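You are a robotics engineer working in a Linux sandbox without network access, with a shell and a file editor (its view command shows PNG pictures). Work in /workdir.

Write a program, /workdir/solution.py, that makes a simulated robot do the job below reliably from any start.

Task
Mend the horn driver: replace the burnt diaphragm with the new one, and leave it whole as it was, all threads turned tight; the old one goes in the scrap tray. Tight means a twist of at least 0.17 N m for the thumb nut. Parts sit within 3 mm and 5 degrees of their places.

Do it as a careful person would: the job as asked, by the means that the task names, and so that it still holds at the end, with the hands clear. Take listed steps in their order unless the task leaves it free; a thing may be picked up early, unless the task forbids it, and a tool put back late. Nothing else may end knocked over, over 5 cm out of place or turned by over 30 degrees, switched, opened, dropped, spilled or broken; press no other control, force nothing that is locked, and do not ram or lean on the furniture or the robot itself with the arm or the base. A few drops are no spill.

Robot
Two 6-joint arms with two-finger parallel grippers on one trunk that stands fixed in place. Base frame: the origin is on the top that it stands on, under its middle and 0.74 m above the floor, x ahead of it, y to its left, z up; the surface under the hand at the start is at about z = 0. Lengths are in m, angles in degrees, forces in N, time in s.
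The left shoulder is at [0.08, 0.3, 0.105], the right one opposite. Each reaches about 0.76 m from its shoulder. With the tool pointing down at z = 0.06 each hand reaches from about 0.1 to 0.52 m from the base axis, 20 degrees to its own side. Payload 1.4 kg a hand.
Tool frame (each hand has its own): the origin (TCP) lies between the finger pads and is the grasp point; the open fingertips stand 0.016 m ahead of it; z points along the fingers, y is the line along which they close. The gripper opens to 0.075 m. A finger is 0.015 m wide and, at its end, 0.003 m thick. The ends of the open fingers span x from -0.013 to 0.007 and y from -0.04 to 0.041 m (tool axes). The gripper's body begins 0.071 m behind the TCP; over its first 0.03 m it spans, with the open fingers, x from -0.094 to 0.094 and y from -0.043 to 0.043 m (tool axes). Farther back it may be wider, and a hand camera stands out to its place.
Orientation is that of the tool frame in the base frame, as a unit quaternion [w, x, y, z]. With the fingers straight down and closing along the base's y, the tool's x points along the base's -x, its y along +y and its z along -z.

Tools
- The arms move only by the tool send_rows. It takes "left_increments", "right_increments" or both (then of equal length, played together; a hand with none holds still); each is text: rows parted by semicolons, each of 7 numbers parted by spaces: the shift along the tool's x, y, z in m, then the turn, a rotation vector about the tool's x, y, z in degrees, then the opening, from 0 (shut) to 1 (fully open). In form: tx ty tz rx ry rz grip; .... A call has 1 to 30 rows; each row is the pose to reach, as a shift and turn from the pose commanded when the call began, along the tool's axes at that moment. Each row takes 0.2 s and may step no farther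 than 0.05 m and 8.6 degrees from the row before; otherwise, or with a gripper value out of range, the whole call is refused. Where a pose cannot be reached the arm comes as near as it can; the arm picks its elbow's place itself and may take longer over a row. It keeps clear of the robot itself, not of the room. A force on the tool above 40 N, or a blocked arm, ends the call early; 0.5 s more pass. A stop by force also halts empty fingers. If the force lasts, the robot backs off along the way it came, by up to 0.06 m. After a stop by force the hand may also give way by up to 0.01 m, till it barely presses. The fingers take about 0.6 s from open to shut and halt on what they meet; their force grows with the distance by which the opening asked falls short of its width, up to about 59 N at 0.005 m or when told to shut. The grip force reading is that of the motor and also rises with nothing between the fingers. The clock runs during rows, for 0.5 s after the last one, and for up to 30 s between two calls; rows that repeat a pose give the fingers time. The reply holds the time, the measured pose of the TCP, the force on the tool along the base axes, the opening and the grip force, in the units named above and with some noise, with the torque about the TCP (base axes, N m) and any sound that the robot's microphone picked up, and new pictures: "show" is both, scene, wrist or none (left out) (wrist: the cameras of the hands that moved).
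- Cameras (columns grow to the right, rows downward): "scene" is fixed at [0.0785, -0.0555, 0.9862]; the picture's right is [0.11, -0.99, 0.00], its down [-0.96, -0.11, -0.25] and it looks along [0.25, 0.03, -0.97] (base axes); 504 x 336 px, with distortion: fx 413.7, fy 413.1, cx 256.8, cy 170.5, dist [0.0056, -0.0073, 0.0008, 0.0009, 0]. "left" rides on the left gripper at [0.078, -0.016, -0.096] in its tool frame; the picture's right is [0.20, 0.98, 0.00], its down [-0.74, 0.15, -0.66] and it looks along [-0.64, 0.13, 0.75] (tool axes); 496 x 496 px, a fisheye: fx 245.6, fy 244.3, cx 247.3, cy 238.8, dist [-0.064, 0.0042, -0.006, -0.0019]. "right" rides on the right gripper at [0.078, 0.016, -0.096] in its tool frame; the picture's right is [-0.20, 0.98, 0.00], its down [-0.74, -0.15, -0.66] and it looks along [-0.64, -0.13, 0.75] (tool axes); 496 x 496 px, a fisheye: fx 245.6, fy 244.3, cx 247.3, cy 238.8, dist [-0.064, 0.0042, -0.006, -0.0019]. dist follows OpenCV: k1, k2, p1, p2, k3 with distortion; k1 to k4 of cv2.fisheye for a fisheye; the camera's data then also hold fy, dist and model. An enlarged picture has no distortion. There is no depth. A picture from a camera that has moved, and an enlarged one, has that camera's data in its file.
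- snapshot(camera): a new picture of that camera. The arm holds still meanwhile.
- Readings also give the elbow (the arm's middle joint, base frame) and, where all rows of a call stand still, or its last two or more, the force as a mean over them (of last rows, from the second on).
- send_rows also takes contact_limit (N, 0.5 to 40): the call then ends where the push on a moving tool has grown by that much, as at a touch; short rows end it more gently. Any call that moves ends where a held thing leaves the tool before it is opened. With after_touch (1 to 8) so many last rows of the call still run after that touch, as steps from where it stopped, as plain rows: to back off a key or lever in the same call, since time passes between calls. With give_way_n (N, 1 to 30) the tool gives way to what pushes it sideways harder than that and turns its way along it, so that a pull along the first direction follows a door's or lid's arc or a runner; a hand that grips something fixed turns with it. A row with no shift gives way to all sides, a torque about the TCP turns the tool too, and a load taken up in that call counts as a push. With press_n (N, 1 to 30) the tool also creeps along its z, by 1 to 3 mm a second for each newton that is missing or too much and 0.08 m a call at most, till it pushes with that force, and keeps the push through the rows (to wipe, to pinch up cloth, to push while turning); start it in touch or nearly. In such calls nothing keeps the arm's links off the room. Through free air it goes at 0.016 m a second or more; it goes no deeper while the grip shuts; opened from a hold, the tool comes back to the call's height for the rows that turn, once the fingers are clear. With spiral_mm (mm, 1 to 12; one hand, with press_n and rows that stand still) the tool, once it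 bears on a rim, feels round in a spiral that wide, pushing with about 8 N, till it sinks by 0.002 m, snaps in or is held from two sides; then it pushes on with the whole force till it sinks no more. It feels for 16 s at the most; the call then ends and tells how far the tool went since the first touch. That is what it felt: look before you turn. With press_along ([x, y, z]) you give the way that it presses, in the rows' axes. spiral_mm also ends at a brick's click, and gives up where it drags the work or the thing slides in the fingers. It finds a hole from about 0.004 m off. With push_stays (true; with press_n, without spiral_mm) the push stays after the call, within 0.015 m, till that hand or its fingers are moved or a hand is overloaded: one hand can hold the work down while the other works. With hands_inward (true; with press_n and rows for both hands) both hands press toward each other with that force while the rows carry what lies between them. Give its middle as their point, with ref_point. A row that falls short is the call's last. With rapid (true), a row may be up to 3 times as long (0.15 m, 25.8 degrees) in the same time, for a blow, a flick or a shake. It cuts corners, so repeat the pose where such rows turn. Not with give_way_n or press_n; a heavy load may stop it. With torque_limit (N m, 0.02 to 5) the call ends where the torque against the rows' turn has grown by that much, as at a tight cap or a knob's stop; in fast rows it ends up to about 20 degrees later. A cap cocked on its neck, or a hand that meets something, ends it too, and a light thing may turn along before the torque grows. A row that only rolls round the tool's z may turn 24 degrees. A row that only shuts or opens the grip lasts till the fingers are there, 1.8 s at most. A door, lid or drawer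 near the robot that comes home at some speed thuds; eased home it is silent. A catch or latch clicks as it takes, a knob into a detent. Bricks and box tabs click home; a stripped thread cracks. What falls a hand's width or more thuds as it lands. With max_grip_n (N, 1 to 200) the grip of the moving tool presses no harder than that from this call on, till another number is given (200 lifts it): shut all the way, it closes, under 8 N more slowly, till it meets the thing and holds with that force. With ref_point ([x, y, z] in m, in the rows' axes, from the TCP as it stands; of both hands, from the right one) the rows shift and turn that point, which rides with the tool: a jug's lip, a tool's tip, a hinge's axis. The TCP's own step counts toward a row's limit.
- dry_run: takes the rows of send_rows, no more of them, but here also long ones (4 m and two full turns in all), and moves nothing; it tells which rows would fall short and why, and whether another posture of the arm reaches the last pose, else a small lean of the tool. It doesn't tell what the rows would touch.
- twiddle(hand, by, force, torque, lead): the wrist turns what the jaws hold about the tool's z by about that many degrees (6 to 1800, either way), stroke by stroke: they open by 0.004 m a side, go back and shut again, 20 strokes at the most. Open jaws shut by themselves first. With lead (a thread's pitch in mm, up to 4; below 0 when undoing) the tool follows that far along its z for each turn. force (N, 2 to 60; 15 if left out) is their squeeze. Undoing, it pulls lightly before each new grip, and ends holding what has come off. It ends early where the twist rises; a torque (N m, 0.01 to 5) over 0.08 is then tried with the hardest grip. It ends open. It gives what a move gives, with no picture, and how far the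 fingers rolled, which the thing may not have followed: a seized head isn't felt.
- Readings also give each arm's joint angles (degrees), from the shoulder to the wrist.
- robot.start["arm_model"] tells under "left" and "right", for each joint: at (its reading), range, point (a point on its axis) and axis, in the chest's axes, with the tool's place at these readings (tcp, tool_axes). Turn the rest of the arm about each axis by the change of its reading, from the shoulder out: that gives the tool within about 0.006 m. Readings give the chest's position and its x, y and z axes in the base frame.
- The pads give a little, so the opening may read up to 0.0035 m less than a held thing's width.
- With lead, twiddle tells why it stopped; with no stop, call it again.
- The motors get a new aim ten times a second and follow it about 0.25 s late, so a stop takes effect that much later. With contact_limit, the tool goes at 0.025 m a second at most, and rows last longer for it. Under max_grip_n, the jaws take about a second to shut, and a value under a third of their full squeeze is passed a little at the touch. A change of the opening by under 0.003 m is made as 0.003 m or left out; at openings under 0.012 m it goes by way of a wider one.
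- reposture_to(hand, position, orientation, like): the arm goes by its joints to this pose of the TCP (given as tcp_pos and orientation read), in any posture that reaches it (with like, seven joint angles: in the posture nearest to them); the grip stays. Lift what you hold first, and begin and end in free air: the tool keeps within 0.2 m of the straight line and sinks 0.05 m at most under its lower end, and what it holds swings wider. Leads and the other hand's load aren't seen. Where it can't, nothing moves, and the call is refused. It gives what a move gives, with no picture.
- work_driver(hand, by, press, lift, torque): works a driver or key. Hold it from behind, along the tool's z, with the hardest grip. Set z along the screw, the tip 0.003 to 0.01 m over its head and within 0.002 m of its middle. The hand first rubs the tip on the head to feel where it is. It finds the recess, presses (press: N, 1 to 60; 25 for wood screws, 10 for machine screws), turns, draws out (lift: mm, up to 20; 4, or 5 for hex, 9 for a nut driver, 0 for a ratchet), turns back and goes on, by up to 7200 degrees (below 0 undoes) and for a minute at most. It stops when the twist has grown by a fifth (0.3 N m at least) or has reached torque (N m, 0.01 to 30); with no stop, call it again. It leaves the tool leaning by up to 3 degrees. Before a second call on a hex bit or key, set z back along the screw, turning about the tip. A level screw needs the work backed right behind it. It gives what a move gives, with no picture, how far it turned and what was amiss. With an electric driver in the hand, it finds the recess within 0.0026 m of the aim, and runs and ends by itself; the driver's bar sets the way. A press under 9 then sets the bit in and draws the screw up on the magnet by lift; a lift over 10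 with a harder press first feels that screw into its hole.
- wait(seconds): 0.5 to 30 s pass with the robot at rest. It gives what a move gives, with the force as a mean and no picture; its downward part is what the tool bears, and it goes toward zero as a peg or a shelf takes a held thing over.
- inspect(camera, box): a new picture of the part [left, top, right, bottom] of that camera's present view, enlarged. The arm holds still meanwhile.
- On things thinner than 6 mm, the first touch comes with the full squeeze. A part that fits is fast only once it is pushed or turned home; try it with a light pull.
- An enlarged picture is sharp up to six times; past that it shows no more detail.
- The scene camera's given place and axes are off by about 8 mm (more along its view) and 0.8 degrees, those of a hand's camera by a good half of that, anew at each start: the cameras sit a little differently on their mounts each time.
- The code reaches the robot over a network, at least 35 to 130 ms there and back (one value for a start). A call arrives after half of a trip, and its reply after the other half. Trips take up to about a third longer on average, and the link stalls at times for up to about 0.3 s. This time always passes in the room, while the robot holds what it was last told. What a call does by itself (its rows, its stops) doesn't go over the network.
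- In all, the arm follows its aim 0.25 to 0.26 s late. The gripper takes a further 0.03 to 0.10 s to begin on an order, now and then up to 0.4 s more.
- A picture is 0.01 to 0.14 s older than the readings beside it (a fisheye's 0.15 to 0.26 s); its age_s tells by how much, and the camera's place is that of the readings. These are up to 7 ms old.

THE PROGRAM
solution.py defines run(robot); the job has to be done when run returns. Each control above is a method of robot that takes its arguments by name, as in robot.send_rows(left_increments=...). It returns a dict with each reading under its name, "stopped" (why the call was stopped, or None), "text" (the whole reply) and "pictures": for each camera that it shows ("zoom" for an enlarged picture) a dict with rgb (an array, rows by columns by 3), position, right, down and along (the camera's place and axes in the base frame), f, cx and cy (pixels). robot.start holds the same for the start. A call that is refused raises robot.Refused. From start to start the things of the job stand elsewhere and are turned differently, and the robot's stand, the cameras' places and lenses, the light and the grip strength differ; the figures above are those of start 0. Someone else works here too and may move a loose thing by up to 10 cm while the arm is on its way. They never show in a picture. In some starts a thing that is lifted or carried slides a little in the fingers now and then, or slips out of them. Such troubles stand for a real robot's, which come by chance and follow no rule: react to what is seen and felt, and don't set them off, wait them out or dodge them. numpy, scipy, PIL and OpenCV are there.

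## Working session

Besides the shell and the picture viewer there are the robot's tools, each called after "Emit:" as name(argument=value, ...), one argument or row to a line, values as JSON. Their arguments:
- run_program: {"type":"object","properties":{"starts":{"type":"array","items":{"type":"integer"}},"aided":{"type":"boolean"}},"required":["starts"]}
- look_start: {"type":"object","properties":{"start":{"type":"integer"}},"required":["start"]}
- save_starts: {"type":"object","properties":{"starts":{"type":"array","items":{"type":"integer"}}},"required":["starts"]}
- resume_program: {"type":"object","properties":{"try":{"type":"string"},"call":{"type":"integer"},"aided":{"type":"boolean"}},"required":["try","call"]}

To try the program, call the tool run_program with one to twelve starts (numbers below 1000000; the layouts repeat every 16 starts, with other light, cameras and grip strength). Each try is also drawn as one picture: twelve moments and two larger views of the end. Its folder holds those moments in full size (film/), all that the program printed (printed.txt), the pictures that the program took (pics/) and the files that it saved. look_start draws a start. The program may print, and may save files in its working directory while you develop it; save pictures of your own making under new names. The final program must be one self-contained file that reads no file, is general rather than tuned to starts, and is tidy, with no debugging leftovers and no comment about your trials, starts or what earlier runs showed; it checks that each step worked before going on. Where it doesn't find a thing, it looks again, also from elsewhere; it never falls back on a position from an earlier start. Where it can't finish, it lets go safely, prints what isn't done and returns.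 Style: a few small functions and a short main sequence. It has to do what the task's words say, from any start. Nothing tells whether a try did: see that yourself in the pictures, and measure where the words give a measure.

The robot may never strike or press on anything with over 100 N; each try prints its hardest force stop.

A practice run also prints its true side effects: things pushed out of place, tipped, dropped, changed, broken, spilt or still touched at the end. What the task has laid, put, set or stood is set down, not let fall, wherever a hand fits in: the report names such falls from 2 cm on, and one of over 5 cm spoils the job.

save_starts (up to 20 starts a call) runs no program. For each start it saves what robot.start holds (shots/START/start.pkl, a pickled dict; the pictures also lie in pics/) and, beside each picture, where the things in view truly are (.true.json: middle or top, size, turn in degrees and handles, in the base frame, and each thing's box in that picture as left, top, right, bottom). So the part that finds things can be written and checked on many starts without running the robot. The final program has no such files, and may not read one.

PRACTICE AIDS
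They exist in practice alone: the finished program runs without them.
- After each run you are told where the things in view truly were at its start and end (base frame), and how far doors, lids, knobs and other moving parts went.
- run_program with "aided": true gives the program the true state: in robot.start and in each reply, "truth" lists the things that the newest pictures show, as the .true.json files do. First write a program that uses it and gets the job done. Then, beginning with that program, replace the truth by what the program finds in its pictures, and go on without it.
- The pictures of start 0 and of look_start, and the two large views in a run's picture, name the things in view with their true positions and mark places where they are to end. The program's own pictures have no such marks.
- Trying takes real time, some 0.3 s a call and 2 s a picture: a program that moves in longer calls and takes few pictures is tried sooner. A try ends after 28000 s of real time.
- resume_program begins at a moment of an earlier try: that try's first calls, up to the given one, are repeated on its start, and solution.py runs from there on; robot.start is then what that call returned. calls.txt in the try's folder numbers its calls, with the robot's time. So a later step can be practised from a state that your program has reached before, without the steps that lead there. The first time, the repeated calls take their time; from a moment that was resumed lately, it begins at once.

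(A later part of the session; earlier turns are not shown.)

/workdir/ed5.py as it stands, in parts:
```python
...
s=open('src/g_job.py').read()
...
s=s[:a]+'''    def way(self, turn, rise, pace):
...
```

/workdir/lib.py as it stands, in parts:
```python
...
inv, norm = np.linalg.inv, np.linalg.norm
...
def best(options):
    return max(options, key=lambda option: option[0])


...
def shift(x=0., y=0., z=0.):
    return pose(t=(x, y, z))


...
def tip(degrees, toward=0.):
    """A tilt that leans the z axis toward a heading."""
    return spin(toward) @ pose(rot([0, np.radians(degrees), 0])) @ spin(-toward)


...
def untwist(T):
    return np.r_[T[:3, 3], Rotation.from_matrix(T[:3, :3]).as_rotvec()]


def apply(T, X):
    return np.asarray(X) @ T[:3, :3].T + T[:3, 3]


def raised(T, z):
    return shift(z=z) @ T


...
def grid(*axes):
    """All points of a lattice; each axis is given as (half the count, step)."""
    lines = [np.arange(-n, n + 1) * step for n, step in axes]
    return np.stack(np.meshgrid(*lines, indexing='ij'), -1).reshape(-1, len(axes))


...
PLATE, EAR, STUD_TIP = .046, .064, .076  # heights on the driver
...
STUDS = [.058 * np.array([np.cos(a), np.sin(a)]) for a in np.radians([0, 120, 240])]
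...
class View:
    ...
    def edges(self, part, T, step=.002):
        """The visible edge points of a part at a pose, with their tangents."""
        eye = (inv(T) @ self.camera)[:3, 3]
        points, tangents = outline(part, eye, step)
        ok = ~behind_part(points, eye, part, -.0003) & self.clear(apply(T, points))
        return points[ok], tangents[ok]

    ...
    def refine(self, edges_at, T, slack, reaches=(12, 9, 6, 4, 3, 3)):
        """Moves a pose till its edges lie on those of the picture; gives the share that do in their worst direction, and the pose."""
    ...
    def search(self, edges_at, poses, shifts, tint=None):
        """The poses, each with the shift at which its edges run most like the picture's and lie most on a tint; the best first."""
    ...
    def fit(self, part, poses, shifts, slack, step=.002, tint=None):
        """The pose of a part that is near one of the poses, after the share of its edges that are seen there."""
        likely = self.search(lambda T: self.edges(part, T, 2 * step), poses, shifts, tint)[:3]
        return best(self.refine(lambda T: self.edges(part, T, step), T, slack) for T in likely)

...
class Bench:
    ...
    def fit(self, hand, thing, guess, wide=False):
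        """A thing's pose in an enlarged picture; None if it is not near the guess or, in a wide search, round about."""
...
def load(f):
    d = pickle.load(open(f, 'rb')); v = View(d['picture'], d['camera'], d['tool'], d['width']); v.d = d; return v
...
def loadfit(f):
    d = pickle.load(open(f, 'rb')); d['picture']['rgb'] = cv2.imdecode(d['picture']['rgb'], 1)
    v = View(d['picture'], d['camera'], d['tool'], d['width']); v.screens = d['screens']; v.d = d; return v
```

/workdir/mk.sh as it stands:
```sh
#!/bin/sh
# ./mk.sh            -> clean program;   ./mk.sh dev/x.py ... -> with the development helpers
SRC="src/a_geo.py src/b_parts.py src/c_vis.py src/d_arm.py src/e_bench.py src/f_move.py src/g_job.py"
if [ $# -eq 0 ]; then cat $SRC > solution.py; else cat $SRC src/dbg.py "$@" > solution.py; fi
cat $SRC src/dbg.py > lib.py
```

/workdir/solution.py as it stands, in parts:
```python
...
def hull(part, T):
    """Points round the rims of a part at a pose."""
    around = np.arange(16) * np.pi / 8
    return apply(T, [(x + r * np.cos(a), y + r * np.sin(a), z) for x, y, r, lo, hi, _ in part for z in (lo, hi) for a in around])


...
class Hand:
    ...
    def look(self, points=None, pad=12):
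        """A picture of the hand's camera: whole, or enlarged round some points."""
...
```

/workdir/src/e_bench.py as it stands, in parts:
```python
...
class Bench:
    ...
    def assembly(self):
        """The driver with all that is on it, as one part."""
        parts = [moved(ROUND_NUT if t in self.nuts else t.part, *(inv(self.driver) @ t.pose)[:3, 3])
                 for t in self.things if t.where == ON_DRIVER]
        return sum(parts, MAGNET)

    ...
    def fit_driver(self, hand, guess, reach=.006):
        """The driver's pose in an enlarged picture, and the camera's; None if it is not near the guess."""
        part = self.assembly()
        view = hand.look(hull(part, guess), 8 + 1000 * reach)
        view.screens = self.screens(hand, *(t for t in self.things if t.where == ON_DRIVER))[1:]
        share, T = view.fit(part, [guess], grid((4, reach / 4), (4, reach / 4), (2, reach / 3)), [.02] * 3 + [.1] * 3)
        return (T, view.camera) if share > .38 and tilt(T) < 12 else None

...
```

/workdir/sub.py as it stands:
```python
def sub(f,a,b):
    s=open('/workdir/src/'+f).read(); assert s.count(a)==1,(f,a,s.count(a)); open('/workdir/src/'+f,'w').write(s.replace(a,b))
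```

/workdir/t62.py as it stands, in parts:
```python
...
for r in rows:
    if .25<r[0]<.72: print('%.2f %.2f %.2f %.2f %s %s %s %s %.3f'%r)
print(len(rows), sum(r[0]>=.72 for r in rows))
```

View /workdir/v/a.png

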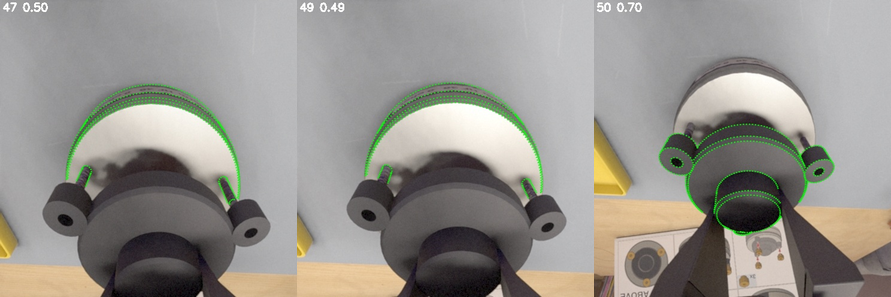

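```bash
cd /workdir; cat src/c_vis.py; sed -n 1,61p src/dbg.py | grep -n "def "; grep -A8 "def loadfit" src/dbg.py
```

```text
# ---------------------------------------------------------------- seeing

CELL = .004
PLAN = grid((50, CELL), (90, CELL)).reshape(101, 181, 2) + [.25, -.02]  # the bench that the hands work over
RED, YELLOW, DARK = 'red', 'yellow', 'dark'


def outline(part, eye, step):
    """Points and tangents along the edges of a part, as they lie for an eye."""
    points, tangents = [], []
    for x, y, r, lo, hi, edges in part:
        n = 12 * max(1, round(2 * np.pi * r / step / 12))
        a = (np.arange(n) + .5) * 2 * np.pi / n
        face = (a // (np.pi / 6) + .5) * np.pi / 6 if '12' in edges else a
        out = r * (np.cos(np.pi / 12) / np.cos(a - face) if '12' in edges else 1)
        for z, rim in ((hi, 't'), (lo, 'b')):
            if rim in edges:
                points.append(np.c_[x + out * np.cos(a), y + out * np.sin(a), np.full(n, z)])
                tangents.append(np.c_[-np.sin(face), np.cos(face), np.zeros(n)])
        away = np.hypot(eye[0] - x, eye[1] - y)
        if 's' in edges and away > 1.1 * r:
            m = max(2, int((hi - lo) / step))
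            for sign in (1, -1):
                a = np.arctan2(eye[1] - y, eye[0] - x) + sign * np.arccos(r / away)
                a = np.round(a / (np.pi / 6)) * np.pi / 6 if '12' in edges else a
                points.append([(x + r * np.cos(a), y + r * np.sin(a), z) for z in np.linspace(lo, hi, 2 * m + 1)[1::2]])
                tangents.append(np.tile(UP, (m, 1)))
    return np.vstack(points), np.vstack(tangents)


def behind_part(points, eye, part, grow):
    """Which of the points the part, grown by a margin, hides from the eye."""
    S = np.array([(x, y, r * (.966 if '12' in edges else 1), lo, hi) for x, y, r, lo, hi, edges in part])
    d = (eye - points)[:, None] + 1e-9
    o = points[:, None, :2] - S[:, :2]
    a, b = (d[..., :2] ** 2).sum(-1), (o * d[..., :2]).sum(-1)
    disc = b * b - a * ((o * o).sum(-1) - (S[:, 2] + grow) ** 2)
    root = np.sqrt(np.maximum(disc, 0))
    za, zb = ((z - points[:, 2:]) / d[..., 2] for z in (S[:, 3] - grow, S[:, 4] + grow))
    enter = np.maximum(np.maximum((-b - root) / a, np.minimum(za, zb)), 0)
    leave = np.minimum(np.minimum((-b + root) / a, np.maximum(za, zb)), 1)
    return ((disc > 0) & (leave > enter)).any(1)


def behind_fingers(points, eye, width):
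    """Which of the points (tool frame) the gripper hides from the eye."""
    hidden = np.zeros(len(points), bool)
    for corners in fingers(width) + [grid((1, .07), (1, .07), (1, .03)) + [-.05, 0, -.095]]:
        planes = ConvexHull(corners).equations
        rate = (eye - points) @ planes[:, :3].T + 1e-12
        at = (.0007 - points @ planes[:, :3].T - planes[:, 3]) / rate
        hidden |= np.where(rate < 0, at, 0).max(1).clip(0) < np.where(rate > 0, at, 1).min(1).clip(None, 1)
    return hidden


def project(lens, points):
    """Pixels of points that are given in the camera's frame."""
    x, y, z = np.moveaxis(points, -1, 0)
    if lens.get('model') == 'fisheye':
        r = np.hypot(x, y) + 1e-9
        angle = np.arctan2(r, z)
        scale = angle * np.polyval([*lens['dist'][::-1], 1], angle ** 2) / r
    else:
        scale = 1 / np.maximum(z, 1e-3)
    return np.stack([lens['cx'] + lens['f'] * x * scale, lens['cy'] + lens.get('fy', lens['f']) * y * scale], -1)


def tints(colours):
    """How red, how yellow and how dark the colours of a view are."""
    r, g, b = np.moveaxis(colours ** 2, -1, 0)
    light = r + g + b
    return {RED: (r + b - 2 * g) / light, YELLOW: (g - b) / light, DARK: -np.log(light) / 4}


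def camera_pose(picture):
    axes = np.array([picture['right'], picture['down'], picture['along']]).T
    return pose(Rotation.from_matrix(axes).as_matrix(), picture['position'])


class View:
    """A picture, with the camera's pose and what stands in the way, to which parts can be fitted."""

    def __init__(self, picture, camera, tool, width):
        self.picture, self.camera, self.tool, self.width = picture, camera, tool, width
        self.image = cv2.GaussianBlur(np.sqrt(picture['rgb'].astype(np.float32) + 4) * 16, (0, 0), .8)
        self.screens = []

    def pixels(self, T, points):
        return project(self.picture, apply(inv(self.camera) @ T, points))

    def sample(self, image, uv):
        uv = uv.astype(np.float32)
        return cv2.remap(image, uv[..., 0], uv[..., 1], cv2.INTER_LINEAR, borderMode=cv2.BORDER_REPLICATE)

    def clear(self, points):
        """Which of the points (base frame) are in plain view."""
        uv = self.pixels(np.eye(4), points)
        ok = ((uv > 3) & (uv < np.array(self.image.shape[1::-1]) - 4)).all(1)
        rays = apply(inv(self.camera), points)
        ok &= rays[:, 2] > .5 * norm(rays, axis=1)
        both = np.vstack([points, self.camera[:3, 3]])
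        local = apply(inv(self.tool), both)
        ok &= ~behind_fingers(local[:-1], local[-1], self.width)
        for part, T in self.screens:
            local = apply(inv(T), both)
            ok &= ~behind_part(local[:-1], local[-1], part, .0008)
        return ok

    def edges(self, part, T, step=.002):
        """The visible edge points of a part at a pose, with their tangents."""
        eye = (inv(T) @ self.camera)[:3, 3]
        points, tangents = outline(part, eye, step)
        ok = ~behind_part(points, eye, part, -.0003) & self.clear(apply(T, points))
        return points[ok], tangents[ok]

    def normals(self, T, points, tangents):
        uv = self.pixels(T, points)
        along = self.pixels(T, points + 1e-4 * tangents) - uv
        return uv, along[:, ::-1] * [1, -1] / (norm(along, axis=1)[:, None] + 1e-12)

    def nearest_edges(self, uv, normal, reach):
        """For each point, how far along its normal the likeliest edge lies, and how clear that is."""
        steps = np.arange(-reach - 1, reach + 2)
        line = uv[:, None] + steps[:, None] * normal[:, None]
        across = (normal[:, ::-1] * [1, -1])[:, None]
        colour = sum(self.sample(self.image, line + k * across) for k in (-1.5, 0, 1.5)) / 3
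        slope = norm(colour[:, 2:] - colour[:, :-2], axis=2)
        steps, middle = steps[2:-2], slope[:, 1:-1]
        peak = (middle >= slope[:, 2:]) & (middle > slope[:, :-2])
        pick = (peak * np.sqrt(middle) * np.exp(-2 * (steps / reach) ** 2)).argmax(1)
        row = np.arange(len(pick))
        a, b, c = (slope[row, pick + k] for k in range(3))
        weight = np.clip((b - 4) / 16, 0, 1) * peak[row, pick]
        return (weight > 0) * (steps[pick] + .5 * (a - c) / np.minimum(a - 2 * b + c, -1e-6)), weight

    def refine(self, edges_at, T, slack, reaches=(12, 9, 6, 4, 3, 3)):
        """Moves a pose till its edges lie on those of the picture; gives the share that do in their worst direction, and the pose."""
        first, stiffness = T, np.diag(4 / np.asarray(slack, float) ** 2)
        for reach in reaches:
            points, tangents = edges_at(T)
            if len(points) < 12:
                return 0., first
            uv, normal = self.normals(T, points, tangents)
            off, clarity = self.nearest_edges(uv, normal, reach)
            J = np.stack([((self.pixels(T @ twist(e), points) - uv) * normal).sum(1) for e in np.eye(6) * 1e-5], 1) / 1e-5
            x, gone = np.zeros(6), untwist(inv(first) @ T)
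            for scale in (.6, .4, .25, .2):
                weight = clarity / (1 + ((off - J @ x) / (scale * reach)) ** 2) ** 2
                x = np.linalg.solve(J.T @ (J * weight[:, None]) + stiffness, J.T @ (weight * off) - stiffness @ gone)
            T = T @ twist(x)
        met = clarity * (np.abs(off - J @ x) < 1)
        return np.linalg.eigvals(np.linalg.solve(normal.T @ normal + np.eye(2) / 10, normal.T @ (normal * met[:, None]))).real.min(), T

    def search(self, edges_at, poses, shifts, tint=None):
        """The poses, each with the shift at which its edges run most like the picture's and lie most on a tint; the best first."""
        smooth = cv2.GaussianBlur(self.image, (0, 0), 2)
        gx, gy = cv2.Sobel(smooth, -1, 1, 0) / 8, cv2.Sobel(smooth, -1, 0, 1) / 8
        xx, yy, xy = (gx * gx).sum(2), (gy * gy).sum(2), (gx * gy).sum(2)
        field = np.dstack([xx - yy, 2 * xy]) / (xx + yy + (30 if tint else 4))[..., None]
        field = np.dstack([field, 3 * cv2.dilate(tints(smooth)[tint], np.ones((11, 11))) if tint else 0 * xx])
        ranks = []
        for T in poses:
            points, tangents = edges_at(T)
            if len(points) >= 12:
                nx, ny = self.normals(T, points, tangents)[1].T
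                found = self.sample(field, self.pixels(np.eye(4), apply(T, points) + shifts[:, None]))
                score = (found * np.c_[nx * nx - ny * ny, 2 * nx * ny, np.ones_like(nx)]).sum(2).mean(1)
                ranks.append((score.max(), pose(t=shifts[score.argmax()]) @ T))
        return [T for _, T in sorted(ranks, key=lambda rank: -rank[0])] or poses

    def fit(self, part, poses, shifts, slack, step=.002, tint=None):
        """The pose of a part that is near one of the poses, after the share of its edges that are seen there."""
        likely = self.search(lambda T: self.edges(part, T, 2 * step), poses, shifts, tint)[:3]
        return best(self.refine(lambda T: self.edges(part, T, step), T, slack) for T in likely)

    def plan(self, z):
        """The tints of the bench, as seen from above and at a height, and where it is in plain view."""
        points = np.dstack([PLAN, np.full(PLAN.shape[:2], z)])
        seen = self.clear(points.reshape(-1, 3)).reshape(PLAN.shape[:2]) & (norm(PLAN - self.camera[:2, 3], axis=2) < .33)
        return tints(self.sample(self.image, self.pixels(np.eye(4), points))), seen

    def blobs(self, tint, radius, z):
        """The places that stand out most by a tint over about that radius, the best first."""
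        plan, seen = self.plan(z)
        (inside, cover), (around, weight) = ([cv2.GaussianBlur(np.float32(a), (0, 0), k * radius / CELL) for a in (plan[tint] * seen, seen)]
                                             for k in (.6, 1.5))
        score = (inside / (cover + 1e-3) - around / (weight + 1e-3)) * np.minimum(1, 2 * cover)
        peaks = (score == cv2.dilate(score, np.ones((7, 7)))) & (score > .015)
        return PLAN[peaks][np.argsort(-score[peaks])]


def finger_edges(width):
    points, tangents = [], []
    for side in (1, -1):
        corners = (FINGER + [0, width / 2, 0]) * [1, side, 1]
        for a, b, n in zip(corners, corners[1:], (10, 20, 2, 10, 14)):
            points.append(np.linspace(a, b, n + 2)[1:-1])
            tangents.append(np.tile(b - a, (n, 1)))
    return np.vstack(points), np.vstack(tangents)
5:def things(r, name): return [t for t in r.get('truth', []) if t['name'] == name]
6:def fmt(T): return '%s tilt(%.1f %.1f) yaw %.1f' % ((T[:3, 3] * 1000).round(1), *np.degrees(T[:2, 2] * np.sign(T[2, 2])), heading(T[:3, 0] * np.sign(T[2, 2])))
7:def log(h, tag=''):
9:def extra(h):
11:def keep(view, tag, **kw):
14:def overlay(view, items, k=1):
20:def load(f):
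22:def tile(ims, cols, out='v/a.png', k=1):
28:    def __init__(self, robot, n=0): self.robot, self.n, self.start, self.Refused = robot, n, robot.start, robot.Refused
29:    def __getattr__(self, name):
30:        def call(**kw):
35:def _plain(o, seen):
43:def _live(o, robot, made):
52:def checkpoint(bench, tag):
55:def restore(robot, run, tag):
58:def downward(point, yaw): return grasp(point, yaw) @ shift(z=.01)
59:def loadfit(f):
def loadfit(f):
    d = pickle.load(open(f, 'rb')); d['picture']['rgb'] = cv2.imdecode(d['picture']['rgb'], 1)
    v = View(d['picture'], d['camera'], d['tool'], d['width']); v.screens = d['screens']; v.d = d; return v
```

```bash
cd /workdir; ./mk.sh dev/trace.py; cat > t74.py <<'E'
from lib import *
import time
np.set_printoptions(precision=1,suppress=True)
SL=[.02]*3+[.1]*3
def show(q,T,G): 
    d=untwist(inv(G)@T); return '%.2f %s %s'%(q,(d[:3]*1000),np.degrees(d[3:]))
for f in ['051_start39/f047','051_start39/f049','051_start39/f067','051_start39/f099','051_start39/f101']:
    v=loadfit('runs/'+f+'.pkl'); part=v.d['part']; G=v.d['guess']
    sh=grid((4,.0015),(4,.0015),(2,.002))
    t=time.time(); q,T=v.fit(part,[G],sh,SL); print(f,'now',show(q,T,G),'%.2fs'%(time.time()-t))
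    print('   plain',show(*v.refine(lambda T:v.edges(part,T,.002),G,SL),G))
    for dz in (-.004,.004):
        print('   dz',dz,show(*v.refine(lambda T:v.edges(part,T,.002),raised(T,dz),SL),G))
    for d in (0,90,180,270):
        print('   tip',d,show(*v.fit(part,[G@shift(z=PLATE)@tip(2.5,d)@shift(z=-PLATE)],sh,SL),G))
E
python3 t74.py
```

```text
051_start39/f047 now 0.50 [ 1.6 -0.6 -3.3] [0.7 0.4 1.7] 0.18s
   plain 0.47 [ 1.7 -0.7 -3.3] [0.5 0.2 0.1]
   dz -0.004 0.49 [ 1.6 -0.6 -3.4] [0.7 0.4 1.7]
   dz 0.004 0.50 [ 1.6 -0.6 -3.4] [0.7 0.4 1.8]
   tip 0 0.50 [ 1.6 -0.6 -3.3] [0.7 0.4 1.7]
   tip 90 0.50 [ 1.6 -0.7 -3.3] [0.6 0.4 1.6]
   tip 180 0.58 [ 2.6 -1.2  1.2] [-0.  -1.2 -0.3]
   tip 270 0.49 [ 1.6 -0.6 -3.4] [0.7 0.4 1.8]
051_start39/f049 now 0.49 [-0.5  0.4  0.3] [-0.3  0.  -0.3] 0.17s
   plain 0.49 [-0.5  0.4  0.3] [-0.3  0.  -0.3]
   dz -0.004 0.50 [-0.5  0.5  0.3] [-0.3  0.1 -0.3]
   dz 0.004 0.49 [-0.5  0.4  0.4] [-0.3  0.  -0.3]
   tip 0 0.49 [-0.5  0.5  0.3] [-0.3  0.1 -0.3]
   tip 90 0.49 [-0.5  0.4  0.3] [-0.3  0.  -0.3]
   tip 180 0.62 [ 0.6 -0.   4.6] [-0.9 -1.6 -2.2]
   tip 270 0.49 [-0.5  0.5  0.3] [-0.2  0.1 -0.3]
051_start39/f067 now 0.49 [-0.2  0.2  0.6] [ 0.2 -0.3  0.2] 0.16s
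   plain 0.49 [-0.2  0.2  0.6] [ 0.2 -0.3  0.2]
   dz -0.004 0.49 [-0.2  0.2  0.6] [ 0.2 -0.3  0.2]
   dz 0.004 0.49 [-0.2  0.2  0.6] [ 0.2 -0.3  0.2]
   tip 0 0.49 [-0.2  0.2  0.6] [ 0.2 -0.2  0.2]
   tip 90 0.49 [-0.2  0.2  0.6] [ 0.1 -0.3  0.2]
   tip 180 0.57 [ 0.7 -0.3  4.8] [-0.6 -1.6 -1.7]
   tip 270 0.49 [-0.2  0.2  0.5] [ 0.2 -0.3  0.2]
051_start39/f099 now 0.47 [ 0.6 -0.2 -0.1] [ 0.2 -0.3  0. ] 0.18s
   plain 0.47 [ 0.6 -0.2 -0.1] [ 0.2 -0.3  0. ]
   dz -0.004 0.46 [ 0.6 -0.2 -0.1] [ 0.2 -0.3  0. ]
   dz 0.004 0.46 [ 0.6 -0.2 -0.1] [ 0.2 -0.3  0. ]
   tip 0 0.47 [ 0.5 -0.2 -0.1] [ 0.2 -0.2  0. ]
   tip 90 0.46 [ 0.6 -0.3 -0. ] [ 0.2 -0.3  0. ]
   tip 180 0.61 [ 1.5 -0.7  4.9] [-0.5 -1.8 -2.3]
   tip 270 0.62 [ 1.5 -0.7  4.9] [-0.5 -1.8 -2.3]
051_start39/f101 now 0.63 [ 1.6 -1.3  5.4] [-0.9 -1.6 -2.2] 0.17s
   plain 0.46 [ 0.6 -0.8  0.4] [ 0.   0.1 -0. ]
   dz -0.004 0.48 [ 0.6 -0.8  0.4] [-0.   0.1 -0.1]
   dz 0.004 0.64 [ 1.6 -1.3  5.4] [-1.  -1.6 -2.3]
   tip 0 0.47 [ 0.5 -0.8  0.3] [ 0.   0.2 -0. ]
   tip 90 0.63 [ 1.6 -1.3  5.3] [-1.  -1.6 -2.3]
   tip 180 0.63 [ 1.6 -1.3  5.4] [-0.9 -1.6 -2.2]
   tip 270 0.63 [ 1.6 -1.2  5.4] [-0.9 -1.6 -2.2]
```

```bash
cd /workdir; cat > t75.py <<'E'
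from lib import *
import glob,re,sys,os
cv2.setNumThreads(1)
SL=[.02]*3+[.1]*3
sh=grid((4,.0015),(4,.0015),(2,.002))
files=[]
for d in sorted(glob.glob('runs/048*')+glob.glob('runs/051*')+glob.glob('runs/044*')):
    step=0
    for l in open(d+'/trace.txt'):
        if '== STEP' in l: step=int(l.split()[4])
        m=re.search(r' sight (\w) f(\d+) ',l)
        if m and step>=7 and not (d.endswith('39') and step==8 and 55<int(m.group(2))<101): files.append((d+'/f%03d.pkl'%int(m.group(2)),step))
files=files[int(sys.argv[1])::2]
out=[]
for f,step in files:
    v=loadfit(f); part=v.d['part']; G=v.d['guess']
    R=[v.fit(part,[G],sh,SL)]+[v.fit(part,[G@shift(z=PLATE)@tip(2.5,d)@shift(z=-PLATE)],sh,SL) for d in (0,90,180,270)]
    out.append((f,step,G,R))
pickle.dump(out,open('/tmp/ms%s.pkl'%sys.argv[1],'wb'))
print(len(out))
E
export OMP_NUM_THREADS=1 OPENBLAS_NUM_THREADS=1; time (python3 t75.py 0 & python3 t75.py 1; wait)
cat > t76.py <<'E'
from lib import *
np.set_printoptions(precision=1,suppress=True)
out=pickle.load(open('/tmp/ms0.pkl','rb'))+pickle.load(open('/tmp/ms1.pkl','rb'))
S=np.array([(x,y,STUD_TIP) for x,y in STUDS])
n=0
for f,step,G,R in sorted(out,key=lambda o:o[0]):
    q0,T0=R[0]; q,T=best(R)
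    d=apply(T,S)-apply(T0,S); dl=norm(d[:,:2],axis=1).max()*1000; dz=np.abs(d[:,2]).max()*1000
    if dl>.8 or dz>1.5: n+=1; print(f[5:-4],step,'%.2f -> %.2f'%(q0,q),'lat %.1f z %.1f'%(dl,dz),'votes',sum(norm(apply(P,S)-apply(T,S),axis=1).max()<.0008 for _,P in R))
print(n,len(out))
E
python3 t76.py
```

```text
181
181
044_start23/f046 8 0.42 -> 0.70 lat 3.7 z 6.8 votes 1
051_start39/f047 8 0.50 -> 0.58 lat 3.1 z 6.1 votes 1
051_start39/f049 8 0.49 -> 0.62 lat 3.1 z 6.0 votes 1
051_start39/f051 8 0.47 -> 0.63 lat 4.7 z 11.0 votes 1
051_start39/f053 8 0.42 -> 0.67 lat 3.9 z 7.3 votes 2
051_start39/f055 8 0.48 -> 0.56 lat 2.6 z 5.3 votes 1
6 362
real	3m52.617s
user	6m26.894s
sys	1m8.190s
```

```bash
cd /workdir; cat > t77.py <<'E'
from lib import *
cv2.setNumThreads(1)
SL=[.02]*3+[.1]*3
sh=grid((4,.0015),(4,.0015),(2,.002))
for f in ['044_start23/f046']+['051_start39/f%03d'%k for k in (47,49,51,53,55,57,59,61,67,79,91)]:
    v=loadfit('runs/'+f+'.pkl'); part=v.d['part']; G=v.d['guess']
    print(f,'%.2f'%v.fit(part,[G],sh,SL)[0],'|',' | '.join(' '.join('%2.0f'%(100*v.fit(part,[G@shift(z=h)@tip(a,d)@shift(z=-h)],sh,SL)[0]) for d in range(0,360,60)) for a,h in ((1.5,0),(3,0),(3,PLATE))))
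E
OMP_NUM_THREADS=1 python3 t77.py
```

```text
044_start23/f046 0.42 | 70 70 70 70 70 70 | 42 42 70 70 70 70 | 42 42 70 70 70 42
051_start39/f047 0.50 | 51 51 59 50 58 50 | 50 49 50 55 58 50 | 50 49 50 58 49 50
051_start39/f049 0.49 | 49 49 49 49 49 49 | 49 49 49 61 54 49 | 50 49 62 55 61 50
051_start39/f051 0.47 | 47 47 47 48 47 47 | 47 48 47 55 46 47 | 47 48 48 63 49 47
051_start39/f053 0.42 | 42 42 43 67 67 42 | 42 40 43 66 67 46 | 42 42 43 66 67 42
051_start39/f055 0.48 | 49 49 49 48 49 49 | 49 49 56 49 48 48 | 49 49 49 57 49 48
051_start39/f057 0.44 | 45 44 44 60 44 45 | 44 44 60 58 60 45 | 45 44 44 37 60 45
051_start39/f059 0.49 | 48 48 48 48 48 48 | 49 49 48 63 64 49 | 49 49 48 64 64 48
051_start39/f061 0.47 | 47 47 47 47 56 47 | 48 48 47 57 47 48 | 47 47 47 57 47 47
051_start39/f067 0.49 | 49 49 49 56 49 49 | 49 49 49 56 56 49 | 49 50 48 58 56 49
051_start39/f079 0.49 | 49 49 49 65 48 49 | 49 50 49 65 65 49 | 49 49 49 65 65 49
051_start39/f091 0.47 | 47 47 47 46 47 47 | 47 48 46 57 56 47 | 48 48 56 58 56 47
```

```bash
cd /workdir; python3 - <<'E'
from sub import sub
sub('e_bench.py','''        """The driver's pose in an enlarged picture, and the camera's; None if it is not near the guess."""
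        part = self.assembly()
''','''        """The driver's pose in an enlarged picture, and the camera's; None if it is not near the guess.

        Its rims lie close enough to be mistaken for one another, so a poor fit is begun again from other tilts.
        """
        part, fits = self.assembly(), []
''')
sub('e_bench.py','''        share, T = view.fit(part, [guess], grid((4, reach / 4), (4, reach / 4), (2, reach / 3)), [.02] * 3 + [.1] * 3)
        return''','''        for T in [guess] + [guess @ tip(3, toward) for toward in range(0, 360, 60)]:
            fits.append(view.fit(part, [T], grid((4, reach / 4), (4, reach / 4), (2, reach / 3)), [.02] * 3 + [.1] * 3))
            if fits[-1][0] > .62:
                break
        share, T = best(fits)
        return''')
E
grep -n "fit_driver" src/*.py; ./mk.sh dev/trace.py
```

```text
src/e_bench.py:70:    def fit_driver(self, hand, guess, reach=.006):
src/e_bench.py:96:        fit = share > .3 and self.fit_driver(hand, T)
src/e_bench.py:109:        T, camera = (hand.sightings and self.fit_driver(hand, self.driver)) or self.search_driver(hand)
```

```bash
cd /workdir; python3 - <<'E'
from sub import sub
sub('e_bench.py','def fit_driver(self, hand, guess, reach=.006):','def fit_driver(self, hand, guess):')
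sub('e_bench.py','hand.look(hull(part, guess), 8 + 1000 * reach)','hand.look(hull(part, guess), 14)')
sub('e_bench.py','grid((4, reach / 4), (4, reach / 4), (2, reach / 3))','grid((4, .0015), (4, .0015), (2, .002))')
E
./mk.sh dev/trace.py; python3 -c "import ast;ast.parse(open('solution.py').read())"
```

```text
(no output)
```

Emit:
run_program(
  starts=[55,41,42,43,44,45,46,47],
)

```text
start 55: the program ran to its end; ended at 1304 s after 826 calls; force stops 0; side effects: none; picture: runs/052_start55/film.png
truly, at the start (base frame, m): horn driver magnet middle [0.345, -0.029, 0.05], turned -91.0 degrees; new diaphragm middle [0.165, 0.049, 0.021], turned -110.0 degrees; back cover middle [0.354, -0.029, 0.078], turned -91.0 degrees; thumb nut middle [0.403, -0.03, 0.086], turned -91.0 degrees; thumb nut middle [0.317, 0.022, 0.086], turned -91.0 degrees; thumb nut middle [0.315, -0.079, 0.086], turned -91.0 degrees; scrap top [0.38, -0.245, 0.016], turned -90.0 degrees; scrap tray middle [0.38, -0.245, 0.025], turned -90.0 degrees; orange band t-shirt middle [0.444, 0.395, 0.04], its own corners (two of the hem, then the upper outer ends) [[0.446, 0.325, 0.001], [0.412, 0.404, 0.002], [0.541, 0.406, 0.001], [0.374, 0.337, 0.001]], the middle of its top edge [0.501, 0.468, 0.009], 16% lying open; yellow patch lead middle [0.441, -0.395, 0.003]; yellow patch plug middle [0.307, -0.381, 0.007], turned -101.0 degrees; yellow patch plug middle [0.307, -0.409, 0.007], turned -167.0 degrees; green patch plug middle [0.307, -0.446, 0.007], turned -127.0 degrees; green patch lead middle [0.441, -0.46, 0.003]; green patch plug middle [0.307, -0.474, 0.007], turned -100.0 degrees; driver board middle [0.32, -0.01, 0.006], turned -90.0 degrees
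truly, at the end (base frame, m): horn driver magnet middle [0.347, -0.03, 0.05], turned -90.0 degrees; back cover middle [0.356, -0.031, 0.078], turned -91.0 degrees; thumb nut middle [0.405, -0.03, 0.086], turned -133.0 degrees; thumb nut middle [0.318, 0.021, 0.086], turned -39.0 degrees; thumb nut middle [0.317, -0.08, 0.086], turned 175.0 degrees; burnt diaphragm middle [0.388, -0.248, 0.027], turned -123.0 degrees; scrap top [0.38, -0.245, 0.016], turned -90.0 degrees; yellow patch plug middle [0.307, -0.381, 0.007], turned -101.0 degrees; yellow patch plug middle [0.307, -0.409, 0.007], turned -167.0 degrees; scrap tray middle [0.38, -0.245, 0.025], turned -90.0 degrees; green patch plug middle [0.307, -0.446, 0.007], turned -127.0 degrees; green patch plug middle [0.307, -0.474, 0.007], turned -100.0 degrees; orange band t-shirt middle [0.444, 0.395, 0.04], its own corners (two of the hem, then the upper outer ends) [[0.446, 0.325, 0.001], [0.412, 0.404, 0.002], [0.541, 0.406, 0.001], [0.374, 0.337, 0.001]], the middle of its top edge [0.501, 0.468, 0.009], 16% lying open; yellow patch lead middle [0.441, -0.395, 0.003]; blue patch lead middle [0.1, -0.465, 0.003]; green patch lead middle [0.441, -0.46, 0.003]
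the thumb nut 2 is not where it was; trying again
The driver is mended.

start 41: the program ran to its end; ended at 1232 s after 793 calls; force stops 0; side effects: none; picture: runs/052_start41/film.png
truly, at the start (base frame, m): horn driver magnet middle [0.33, 0.036, 0.05], turned -106.0 degrees; new diaphragm middle [0.124, -0.071, 0.021], turned -104.0 degrees; back cover middle [0.339, 0.034, 0.078], turned -106.0 degrees; thumb nut middle [0.386, 0.02, 0.086], turned -106.0 degrees; thumb nut middle [0.316, 0.092, 0.086], turned -106.0 degrees; thumb nut middle [0.289, -0.004, 0.086], turned -106.0 degrees; scrap top [0.34, -0.249, 0.016], turned -89.0 degrees; orange band t-shirt middle [0.394, 0.395, 0.04], its own corners (two of the hem, then the upper outer ends) [[0.396, 0.325, 0.002], [0.362, 0.404, 0.002], [0.491, 0.406, 0.001], [0.324, 0.337, 0.001]], the middle of its top edge [0.451, 0.468, 0.009], 16% lying open; scrap tray middle [0.34, -0.249, 0.025], turned -89.0 degrees; yellow patch lead middle [0.391, -0.395, 0.003]; yellow patch plug middle [0.257, -0.381, 0.007], turned -101.0 degrees; green patch lead middle [0.391, -0.46, 0.003]; yellow patch plug middle [0.257, -0.409, 0.007], turned -167.0 degrees; green patch plug middle [0.257, -0.446, 0.007], turned -127.0 degrees; green patch plug middle [0.257, -0.474, 0.007], turned -100.0 degrees; horn driver leaflet middle [0.584, -0.114, 0.133], turned -100.0 degrees
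truly, at the end (base frame, m): horn driver magnet middle [0.329, 0.036, 0.05], turned -106.0 degrees; new diaphragm middle [0.33, 0.036, 0.069], turned -18.0 degrees; back cover middle [0.337, 0.034, 0.078], turned -106.0 degrees; thumb nut middle [0.385, 0.02, 0.086], turned -33.0 degrees; thumb nut middle [0.315, 0.092, 0.086], turned -12.0 degrees; thumb nut middle [0.288, -0.005, 0.086], turned -35.0 degrees; burnt diaphragm middle [0.343, -0.249, 0.027], turned -147.0 degrees; scrap top [0.34, -0.249, 0.016], turned -89.0 degrees; scrap tray middle [0.34, -0.249, 0.025], turned -89.0 degrees; yellow patch plug middle [0.257, -0.381, 0.007], turned -101.0 degrees; yellow patch plug middle [0.257, -0.409, 0.007], turned -167.0 degrees; orange band t-shirt middle [0.394, 0.395, 0.04], its own corners (two of the hem, then the upper outer ends) [[0.396, 0.325, 0.002], [0.362, 0.404, 0.002], [0.491, 0.406, 0.001], [0.324, 0.337, 0.001]], the middle of its top edge [0.451, 0.468, 0.009], 16% lying open; green patch plug middle [0.257, -0.446, 0.007], turned -127.0 degrees; yellow patch lead middle [0.391, -0.395, 0.003]; green patch plug middle [0.257, -0.474, 0.007], turned -100.0 degrees; green patch lead middle [0.391, -0.46, 0.003]
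The driver is mended.

start 42: the program ran to its end; ended at 1231 s after 815 calls; force stops 0; side effects: none; picture: runs/052_start42/film.png
truly, at the start (base frame, m): horn driver magnet middle [0.269, 0.002, 0.05], turned -99.0 degrees; new diaphragm middle [0.117, 0.02, 0.021], turned -69.0 degrees; back cover middle [0.278, 0.001, 0.078], turned -99.0 degrees; thumb nut middle [0.326, -0.007, 0.086], turned -99.0 degrees; thumb nut middle [0.247, 0.056, 0.086], turned -99.0 degrees; thumb nut middle [0.233, -0.043, 0.086], turned -99.0 degrees; scrap top [0.33, -0.255, 0.016], turned -90.0 degrees; orange band t-shirt middle [0.394, 0.395, 0.04], its own corners (two of the hem, then the upper outer ends) [[0.396, 0.325, 0.001], [0.362, 0.404, 0.002], [0.491, 0.406, 0.001], [0.324, 0.337, 0.001]], the middle of its top edge [0.451, 0.468, 0.009], 16% lying open; scrap tray middle [0.33, -0.255, 0.025], turned -90.0 degrees; yellow patch lead middle [0.391, -0.395, 0.003]; yellow patch plug middle [0.257, -0.381, 0.007], turned -101.0 degrees; green patch lead middle [0.391, -0.46, 0.003]; yellow patch plug middle [0.257, -0.409, 0.007], turned -167.0 degrees; green patch plug middle [0.257, -0.446, 0.007], turned -127.0 degrees; green patch plug middle [0.257, -0.474, 0.007], turned -100.0 degrees; horn driver leaflet middle [0.582, -0.029, 0.133], turned -93.0 degrees
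truly, at the end (base frame, m): horn driver magnet middle [0.269, 0.002, 0.05], turned -99.0 degrees; new diaphragm middle [0.268, 0.002, 0.069], turned 7.0 degrees; back cover middle [0.278, 0.0, 0.078], turned -98.0 degrees; thumb nut middle [0.326, -0.007, 0.086], turned -31.0 degrees; thumb nut middle [0.248, 0.056, 0.086], turned -44.0 degrees; thumb nut middle [0.232, -0.043, 0.086], turned 17.0 degrees; burnt diaphragm middle [0.333, -0.259, 0.027], turned -145.0 degrees; scrap top [0.33, -0.255, 0.016], turned -91.0 degrees; scrap tray middle [0.33, -0.255, 0.025], turned -91.0 degrees; yellow patch plug middle [0.257, -0.381, 0.007], turned -101.0 degrees; yellow patch plug middle [0.257, -0.409, 0.007], turned -167.0 degrees; orange band t-shirt middle [0.394, 0.395, 0.04], its own corners (two of the hem, then the upper outer ends) [[0.396, 0.325, 0.001], [0.362, 0.404, 0.002], [0.491, 0.406, 0.001], [0.324, 0.337, 0.001]], the middle of its top edge [0.451, 0.468, 0.009], 16% lying open; green patch plug middle [0.257, -0.446, 0.007], turned -127.0 degrees; yellow patch lead middle [0.391, -0.395, 0.003]; green patch plug middle [0.257, -0.474, 0.007], turned -100.0 degrees; green patch lead middle [0.391, -0.46, 0.003]
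The driver is mended.

start 43: the program ran to its end; ended at 1259 s after 792 calls; force stops 0; side effects: none; picture: runs/052_start43/film.png
truly, at the start (base frame, m): horn driver magnet middle [0.339, -0.067, 0.05], turned -97.0 degrees; new diaphragm middle [0.236, 0.085, 0.023], turned 119.0 degrees; back cover middle [0.349, -0.069, 0.078], turned -97.0 degrees; thumb nut middle [0.397, -0.075, 0.086], turned -97.0 degrees; thumb nut middle [0.317, -0.014, 0.086], turned -97.0 degrees; thumb nut middle [0.304, -0.114, 0.086], turned -97.0 degrees; scrap top [0.38, -0.245, 0.016], turned -90.0 degrees; scrap tray middle [0.38, -0.245, 0.025], turned -90.0 degrees; orange band t-shirt middle [0.444, 0.395, 0.04], its own corners (two of the hem, then the upper outer ends) [[0.446, 0.325, 0.001], [0.412, 0.404, 0.002], [0.541, 0.406, 0.001], [0.374, 0.337, 0.001]], the middle of its top edge [0.501, 0.468, 0.009], 16% lying open; yellow patch lead middle [0.441, -0.395, 0.003]; yellow patch plug middle [0.307, -0.381, 0.007], turned -101.0 degrees; yellow patch plug middle [0.307, -0.409, 0.007], turned -167.0 degrees; green patch plug middle [0.307, -0.446, 0.007], turned -127.0 degrees; green patch lead middle [0.441, -0.46, 0.003]; green patch plug middle [0.307, -0.474, 0.007], turned -100.0 degrees; driver board middle [0.32, -0.01, 0.006], turned -90.0 degrees
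truly, at the end (base frame, m): horn driver magnet middle [0.339, -0.067, 0.05], turned -98.0 degrees; new diaphragm middle [0.34, -0.068, 0.069], turned 92.0 degrees; back cover middle [0.348, -0.069, 0.078], turned -98.0 degrees; thumb nut middle [0.397, -0.075, 0.086], turned -155.0 degrees; thumb nut middle [0.317, -0.014, 0.086], turned -38.0 degrees; thumb nut middle [0.304, -0.113, 0.086], turned -25.0 degrees; burnt diaphragm middle [0.385, -0.251, 0.027], turned -129.0 degrees; scrap top [0.38, -0.245, 0.016], turned -90.0 degrees; yellow patch plug middle [0.307, -0.381, 0.007], turned -101.0 degrees; scrap tray middle [0.38, -0.245, 0.025], turned -90.0 degrees; yellow patch plug middle [0.307, -0.409, 0.007], turned -167.0 degrees; green patch plug middle [0.307, -0.446, 0.007], turned -127.0 degrees; orange band t-shirt middle [0.444, 0.395, 0.04], its own corners (two of the hem, then the upper outer ends) [[0.446, 0.325, 0.001], [0.412, 0.404, 0.002], [0.541, 0.406, 0.001], [0.374, 0.337, 0.001]], the middle of its top edge [0.501, 0.468, 0.009], 16% lying open; green patch plug middle [0.307, -0.474, 0.007], turned -100.0 degrees; yellow patch lead middle [0.441, -0.395, 0.003]; green patch lead middle [0.441, -0.46, 0.003]
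The driver is mended.

start 44: the program ran to its end; ended at 1259 s after 727 calls; force stops 0; side effects: none; picture: runs/052_start44/film.png
truly, at the start (base frame, m): horn driver magnet middle [0.353, -0.028, 0.05], turned -129.0 degrees; new diaphragm middle [0.16, -0.046, 0.02], turned -123.0 degrees; back cover middle [0.36, -0.033, 0.078], turned -129.0 degrees; thumb nut middle [0.398, -0.064, 0.086], turned -129.0 degrees; thumb nut middle [0.362, 0.03, 0.086], turned -129.0 degrees; thumb nut middle [0.299, -0.048, 0.086], turned -129.0 degrees; scrap top [0.38, -0.245, 0.016], turned -90.0 degrees; scrap tray middle [0.38, -0.245, 0.025], turned -90.0 degrees; orange band t-shirt middle [0.444, 0.395, 0.04], its own corners (two of the hem, then the upper outer ends) [[0.446, 0.325, 0.001], [0.412, 0.404, 0.002], [0.541, 0.406, 0.001], [0.374, 0.337, 0.001]], the middle of its top edge [0.501, 0.468, 0.009], 16% lying open; yellow patch lead middle [0.441, -0.395, 0.003]; yellow patch plug middle [0.307, -0.381, 0.007], turned -101.0 degrees; yellow patch plug middle [0.307, -0.409, 0.007], turned -167.0 degrees; green patch plug middle [0.307, -0.446, 0.007], turned -127.0 degrees; green patch lead middle [0.441, -0.46, 0.003]; green patch plug middle [0.307, -0.474, 0.007], turned -100.0 degrees; horn driver leaflet middle [0.62, -0.087, 0.133], turned -93.0 degrees
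truly, at the end (base frame, m): horn driver magnet middle [0.353, -0.029, 0.05], turned -129.0 degrees; new diaphragm middle [0.352, -0.028, 0.069], turned -149.0 degrees; back cover middle [0.36, -0.035, 0.078], turned -129.0 degrees; thumb nut middle [0.398, -0.065, 0.086], turned 159.0 degrees; thumb nut middle [0.362, 0.029, 0.086], turned -80.0 degrees; thumb nut middle [0.299, -0.049, 0.086], turned 140.0 degrees; burnt diaphragm middle [0.384, -0.253, 0.027], turned 172.0 degrees; scrap top [0.38, -0.245, 0.016], turned -90.0 degrees; yellow patch plug middle [0.307, -0.381, 0.007], turned -101.0 degrees; scrap tray middle [0.38, -0.245, 0.025], turned -90.0 degrees; yellow patch plug middle [0.307, -0.409, 0.007], turned -167.0 degrees; green patch plug middle [0.307, -0.446, 0.007], turned -127.0 degrees; green patch plug middle [0.307, -0.474, 0.007], turned -100.0 degrees; orange band t-shirt middle [0.444, 0.395, 0.04], its own corners (two of the hem, then the upper outer ends) [[0.446, 0.325, 0.001], [0.412, 0.404, 0.002], [0.541, 0.406, 0.001], [0.374, 0.337, 0.001]], the middle of its top edge [0.501, 0.468, 0.009], 16% lying open; yellow patch lead middle [0.441, -0.395, 0.003]; green patch lead middle [0.441, -0.46, 0.003]
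The driver is mended.

start 45: the program ran to its end; ended at 1270 s after 717 calls; force stops 0; side effects: none; picture: runs/052_start45/film.png
truly, at the start (base frame, m): horn driver magnet middle [0.33, -0.04, 0.05], turned -117.0 degrees; new diaphragm middle [0.183, 0.109, 0.023], turned 34.0 degrees; back cover middle [0.338, -0.044, 0.078], turned -117.0 degrees; thumb nut middle [0.382, -0.066, 0.086], turned -117.0 degrees; thumb nut middle [0.326, 0.018, 0.086], turned -117.0 degrees; thumb nut middle [0.281, -0.072, 0.086], turned -117.0 degrees; scrap top [0.388, -0.263, 0.016], turned -89.0 degrees; scrap tray middle [0.388, -0.263, 0.025], turned -89.0 degrees; orange band t-shirt middle [0.444, 0.395, 0.04], its own corners (two of the hem, then the upper outer ends) [[0.446, 0.325, 0.001], [0.412, 0.404, 0.002], [0.541, 0.406, 0.001], [0.374, 0.337, 0.001]], the middle of its top edge [0.501, 0.467, 0.009], 16% lying open; yellow patch lead middle [0.441, -0.395, 0.003]; yellow patch plug middle [0.307, -0.381, 0.007], turned -101.0 degrees; yellow patch plug middle [0.307, -0.409, 0.007], turned -167.0 degrees; green patch plug middle [0.307, -0.446, 0.007], turned -127.0 degrees; green patch lead middle [0.441, -0.46, 0.003]; green patch plug middle [0.307, -0.474, 0.007], turned -100.0 degrees; driver board middle [0.323, -0.029, 0.006], turned -89.0 degrees
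truly, at the end (base frame, m): horn driver magnet middle [0.329, -0.04, 0.05], turned -117.0 degrees; back cover middle [0.338, -0.044, 0.078], turned -118.0 degrees; thumb nut middle [0.381, -0.066, 0.086], turned -46.0 degrees; thumb nut middle [0.326, 0.018, 0.086], turned -42.0 degrees; thumb nut middle [0.281, -0.071, 0.086], turned 141.0 degrees; burnt diaphragm middle [0.392, -0.266, 0.027], turned -155.0 degrees; scrap top [0.388, -0.263, 0.016], turned -89.0 degrees; yellow patch plug middle [0.307, -0.381, 0.007], turned -101.0 degrees; scrap tray middle [0.388, -0.263, 0.025], turned -89.0 degrees; yellow patch plug middle [0.307, -0.409, 0.007], turned -167.0 degrees; green patch plug middle [0.307, -0.446, 0.007], turned -127.0 degrees; orange band t-shirt middle [0.444, 0.395, 0.04], its own corners (two of the hem, then the upper outer ends) [[0.446, 0.325, 0.001], [0.412, 0.404, 0.002], [0.541, 0.406, 0.001], [0.374, 0.337, 0.001]], the middle of its top edge [0.501, 0.467, 0.009], 16% lying open; green patch plug middle [0.307, -0.474, 0.007], turned -100.0 degrees; yellow patch lead middle [0.441, -0.395, 0.003]; green patch lead middle [0.441, -0.46, 0.003]; blue patch lead middle [0.1, -0.465, 0.003]
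the thumb nut 2 is not where it was; trying again
The driver is mended.

start 46: the program ran to its end; ended at 1199 s after 768 calls; force stops 0; side effects: none; picture: runs/052_start46/film.png
truly, at the start (base frame, m): horn driver magnet middle [0.313, -0.043, 0.05], turned -92.0 degrees; new diaphragm middle [0.174, -0.067, 0.023], turned 76.0 degrees; back cover middle [0.323, -0.044, 0.078], turned -92.0 degrees; thumb nut middle [0.371, -0.045, 0.086], turned -92.0 degrees; thumb nut middle [0.286, 0.008, 0.086], turned -92.0 degrees; thumb nut middle [0.283, -0.092, 0.086], turned -92.0 degrees; scrap top [0.333, -0.272, 0.016], turned -90.0 degrees; scrap tray middle [0.333, -0.272, 0.025], turned -90.0 degrees; orange band t-shirt middle [0.394, 0.395, 0.04], its own corners (two of the hem, then the upper outer ends) [[0.396, 0.325, 0.002], [0.362, 0.404, 0.002], [0.491, 0.406, 0.001], [0.324, 0.337, 0.001]], the middle of its top edge [0.451, 0.468, 0.009], 16% lying open; yellow patch lead middle [0.391, -0.395, 0.003]; yellow patch plug middle [0.257, -0.381, 0.007], turned -101.0 degrees; green patch lead middle [0.391, -0.46, 0.003]; yellow patch plug middle [0.257, -0.409, 0.007], turned -167.0 degrees; green patch plug middle [0.257, -0.446, 0.007], turned -127.0 degrees; green patch plug middle [0.257, -0.474, 0.007], turned -100.0 degrees; horn driver leaflet middle [0.558, 0.054, 0.133], turned -87.0 degrees
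truly, at the end (base frame, m): horn driver magnet middle [0.314, -0.044, 0.05], turned -92.0 degrees; new diaphragm middle [0.314, -0.044, 0.069], turned 57.0 degrees; back cover middle [0.323, -0.046, 0.078], turned -92.0 degrees; thumb nut middle [0.371, -0.047, 0.086], turned -16.0 degrees; thumb nut middle [0.287, 0.007, 0.086], turned -12.0 degrees; thumb nut middle [0.283, -0.093, 0.086], turned -44.0 degrees; burnt diaphragm middle [0.333, -0.273, 0.027], turned -132.0 degrees; scrap top [0.333, -0.272, 0.016], turned -90.0 degrees; scrap tray middle [0.333, -0.272, 0.025], turned -90.0 degrees; yellow patch plug middle [0.257, -0.381, 0.007], turned -101.0 degrees; orange band t-shirt middle [0.394, 0.395, 0.04], its own corners (two of the hem, then the upper outer ends) [[0.396, 0.325, 0.001], [0.362, 0.404, 0.002], [0.491, 0.406, 0.001], [0.324, 0.337, 0.001]], the middle of its top edge [0.451, 0.468, 0.009], 16% lying open; yellow patch plug middle [0.257, -0.409, 0.007], turned -167.0 degrees; yellow patch lead middle [0.391, -0.395, 0.003]; green patch plug middle [0.257, -0.446, 0.007], turned -127.0 degrees; green patch plug middle [0.257, -0.474, 0.007], turned -100.0 degrees; green patch lead middle [0.391, -0.46, 0.003]
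The driver is mended.

start 47: the program ran to its end; ended at 1376 s after 830 calls; force stops 0; side effects: none; picture: runs/052_start47/film.png
truly, at the start (base frame, m): horn driver magnet middle [0.332, 0.006, 0.05], turned -81.0 degrees; new diaphragm middle [0.131, 0.111, 0.023], turned -90.0 degrees; back cover middle [0.341, 0.008, 0.078], turned -81.0 degrees; thumb nut middle [0.389, 0.015, 0.086], turned -81.0 degrees; thumb nut middle [0.295, 0.051, 0.086], turned -81.0 degrees; thumb nut middle [0.311, -0.048, 0.086], turned -81.0 degrees; scrap top [0.334, -0.246, 0.016], turned -90.0 degrees; orange band t-shirt middle [0.394, 0.395, 0.04], its own corners (two of the hem, then the upper outer ends) [[0.396, 0.325, 0.001], [0.362, 0.404, 0.002], [0.491, 0.406, 0.001], [0.324, 0.337, 0.001]], the middle of its top edge [0.451, 0.468, 0.009], 16% lying open; scrap tray middle [0.334, -0.246, 0.025], turned -90.0 degrees; yellow patch lead middle [0.391, -0.395, 0.003]; yellow patch plug middle [0.257, -0.381, 0.007], turned -101.0 degrees; green patch lead middle [0.391, -0.46, 0.003]; yellow patch plug middle [0.257, -0.409, 0.007], turned -167.0 degrees; green patch plug middle [0.257, -0.446, 0.007], turned -127.0 degrees; green patch plug middle [0.257, -0.474, 0.007], turned -100.0 degrees; horn driver leaflet middle [0.589, -0.026, 0.133], turned -80.0 degrees
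truly, at the end (base frame, m): horn driver magnet middle [0.331, 0.006, 0.05], turned -81.0 degrees; back cover middle [0.34, 0.008, 0.078], turned -80.0 degrees; thumb nut middle [0.389, 0.016, 0.086], turned -120.0 degrees; thumb nut middle [0.295, 0.051, 0.086], turned 136.0 degrees; thumb nut middle [0.311, -0.048, 0.086], turned -175.0 degrees; burnt diaphragm middle [0.333, -0.25, 0.027], turned -125.0 degrees; scrap top [0.334, -0.247, 0.016], turned -90.0 degrees; scrap tray middle [0.334, -0.247, 0.025], turned -90.0 degrees; yellow patch plug middle [0.257, -0.381, 0.007], turned -101.0 degrees; yellow patch plug middle [0.257, -0.409, 0.007], turned -167.0 degrees; orange band t-shirt middle [0.394, 0.395, 0.04], its own corners (two of the hem, then the upper outer ends) [[0.396, 0.325, 0.001], [0.362, 0.404, 0.002], [0.491, 0.406, 0.001], [0.324, 0.337, 0.001]], the middle of its top edge [0.451, 0.468, 0.009], 16% lying open; green patch plug middle [0.257, -0.446, 0.007], turned -127.0 degrees; yellow patch lead middle [0.391, -0.395, 0.003]; green patch plug middle [0.257, -0.474, 0.007], turned -100.0 degrees; green patch lead middle [0.391, -0.46, 0.003]; blue patch lead middle [0.05, -0.465, 0.003]
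the left hand was stopped: stopped in row 7 (left hand): the held thing left the tool; the commanded pose is now the measured one; trying again
the left hand was stopped: stopped in row 3 (left hand): the held thing left the tool; the commanded pose is now the measured one; trying again
The driver is mended.
```

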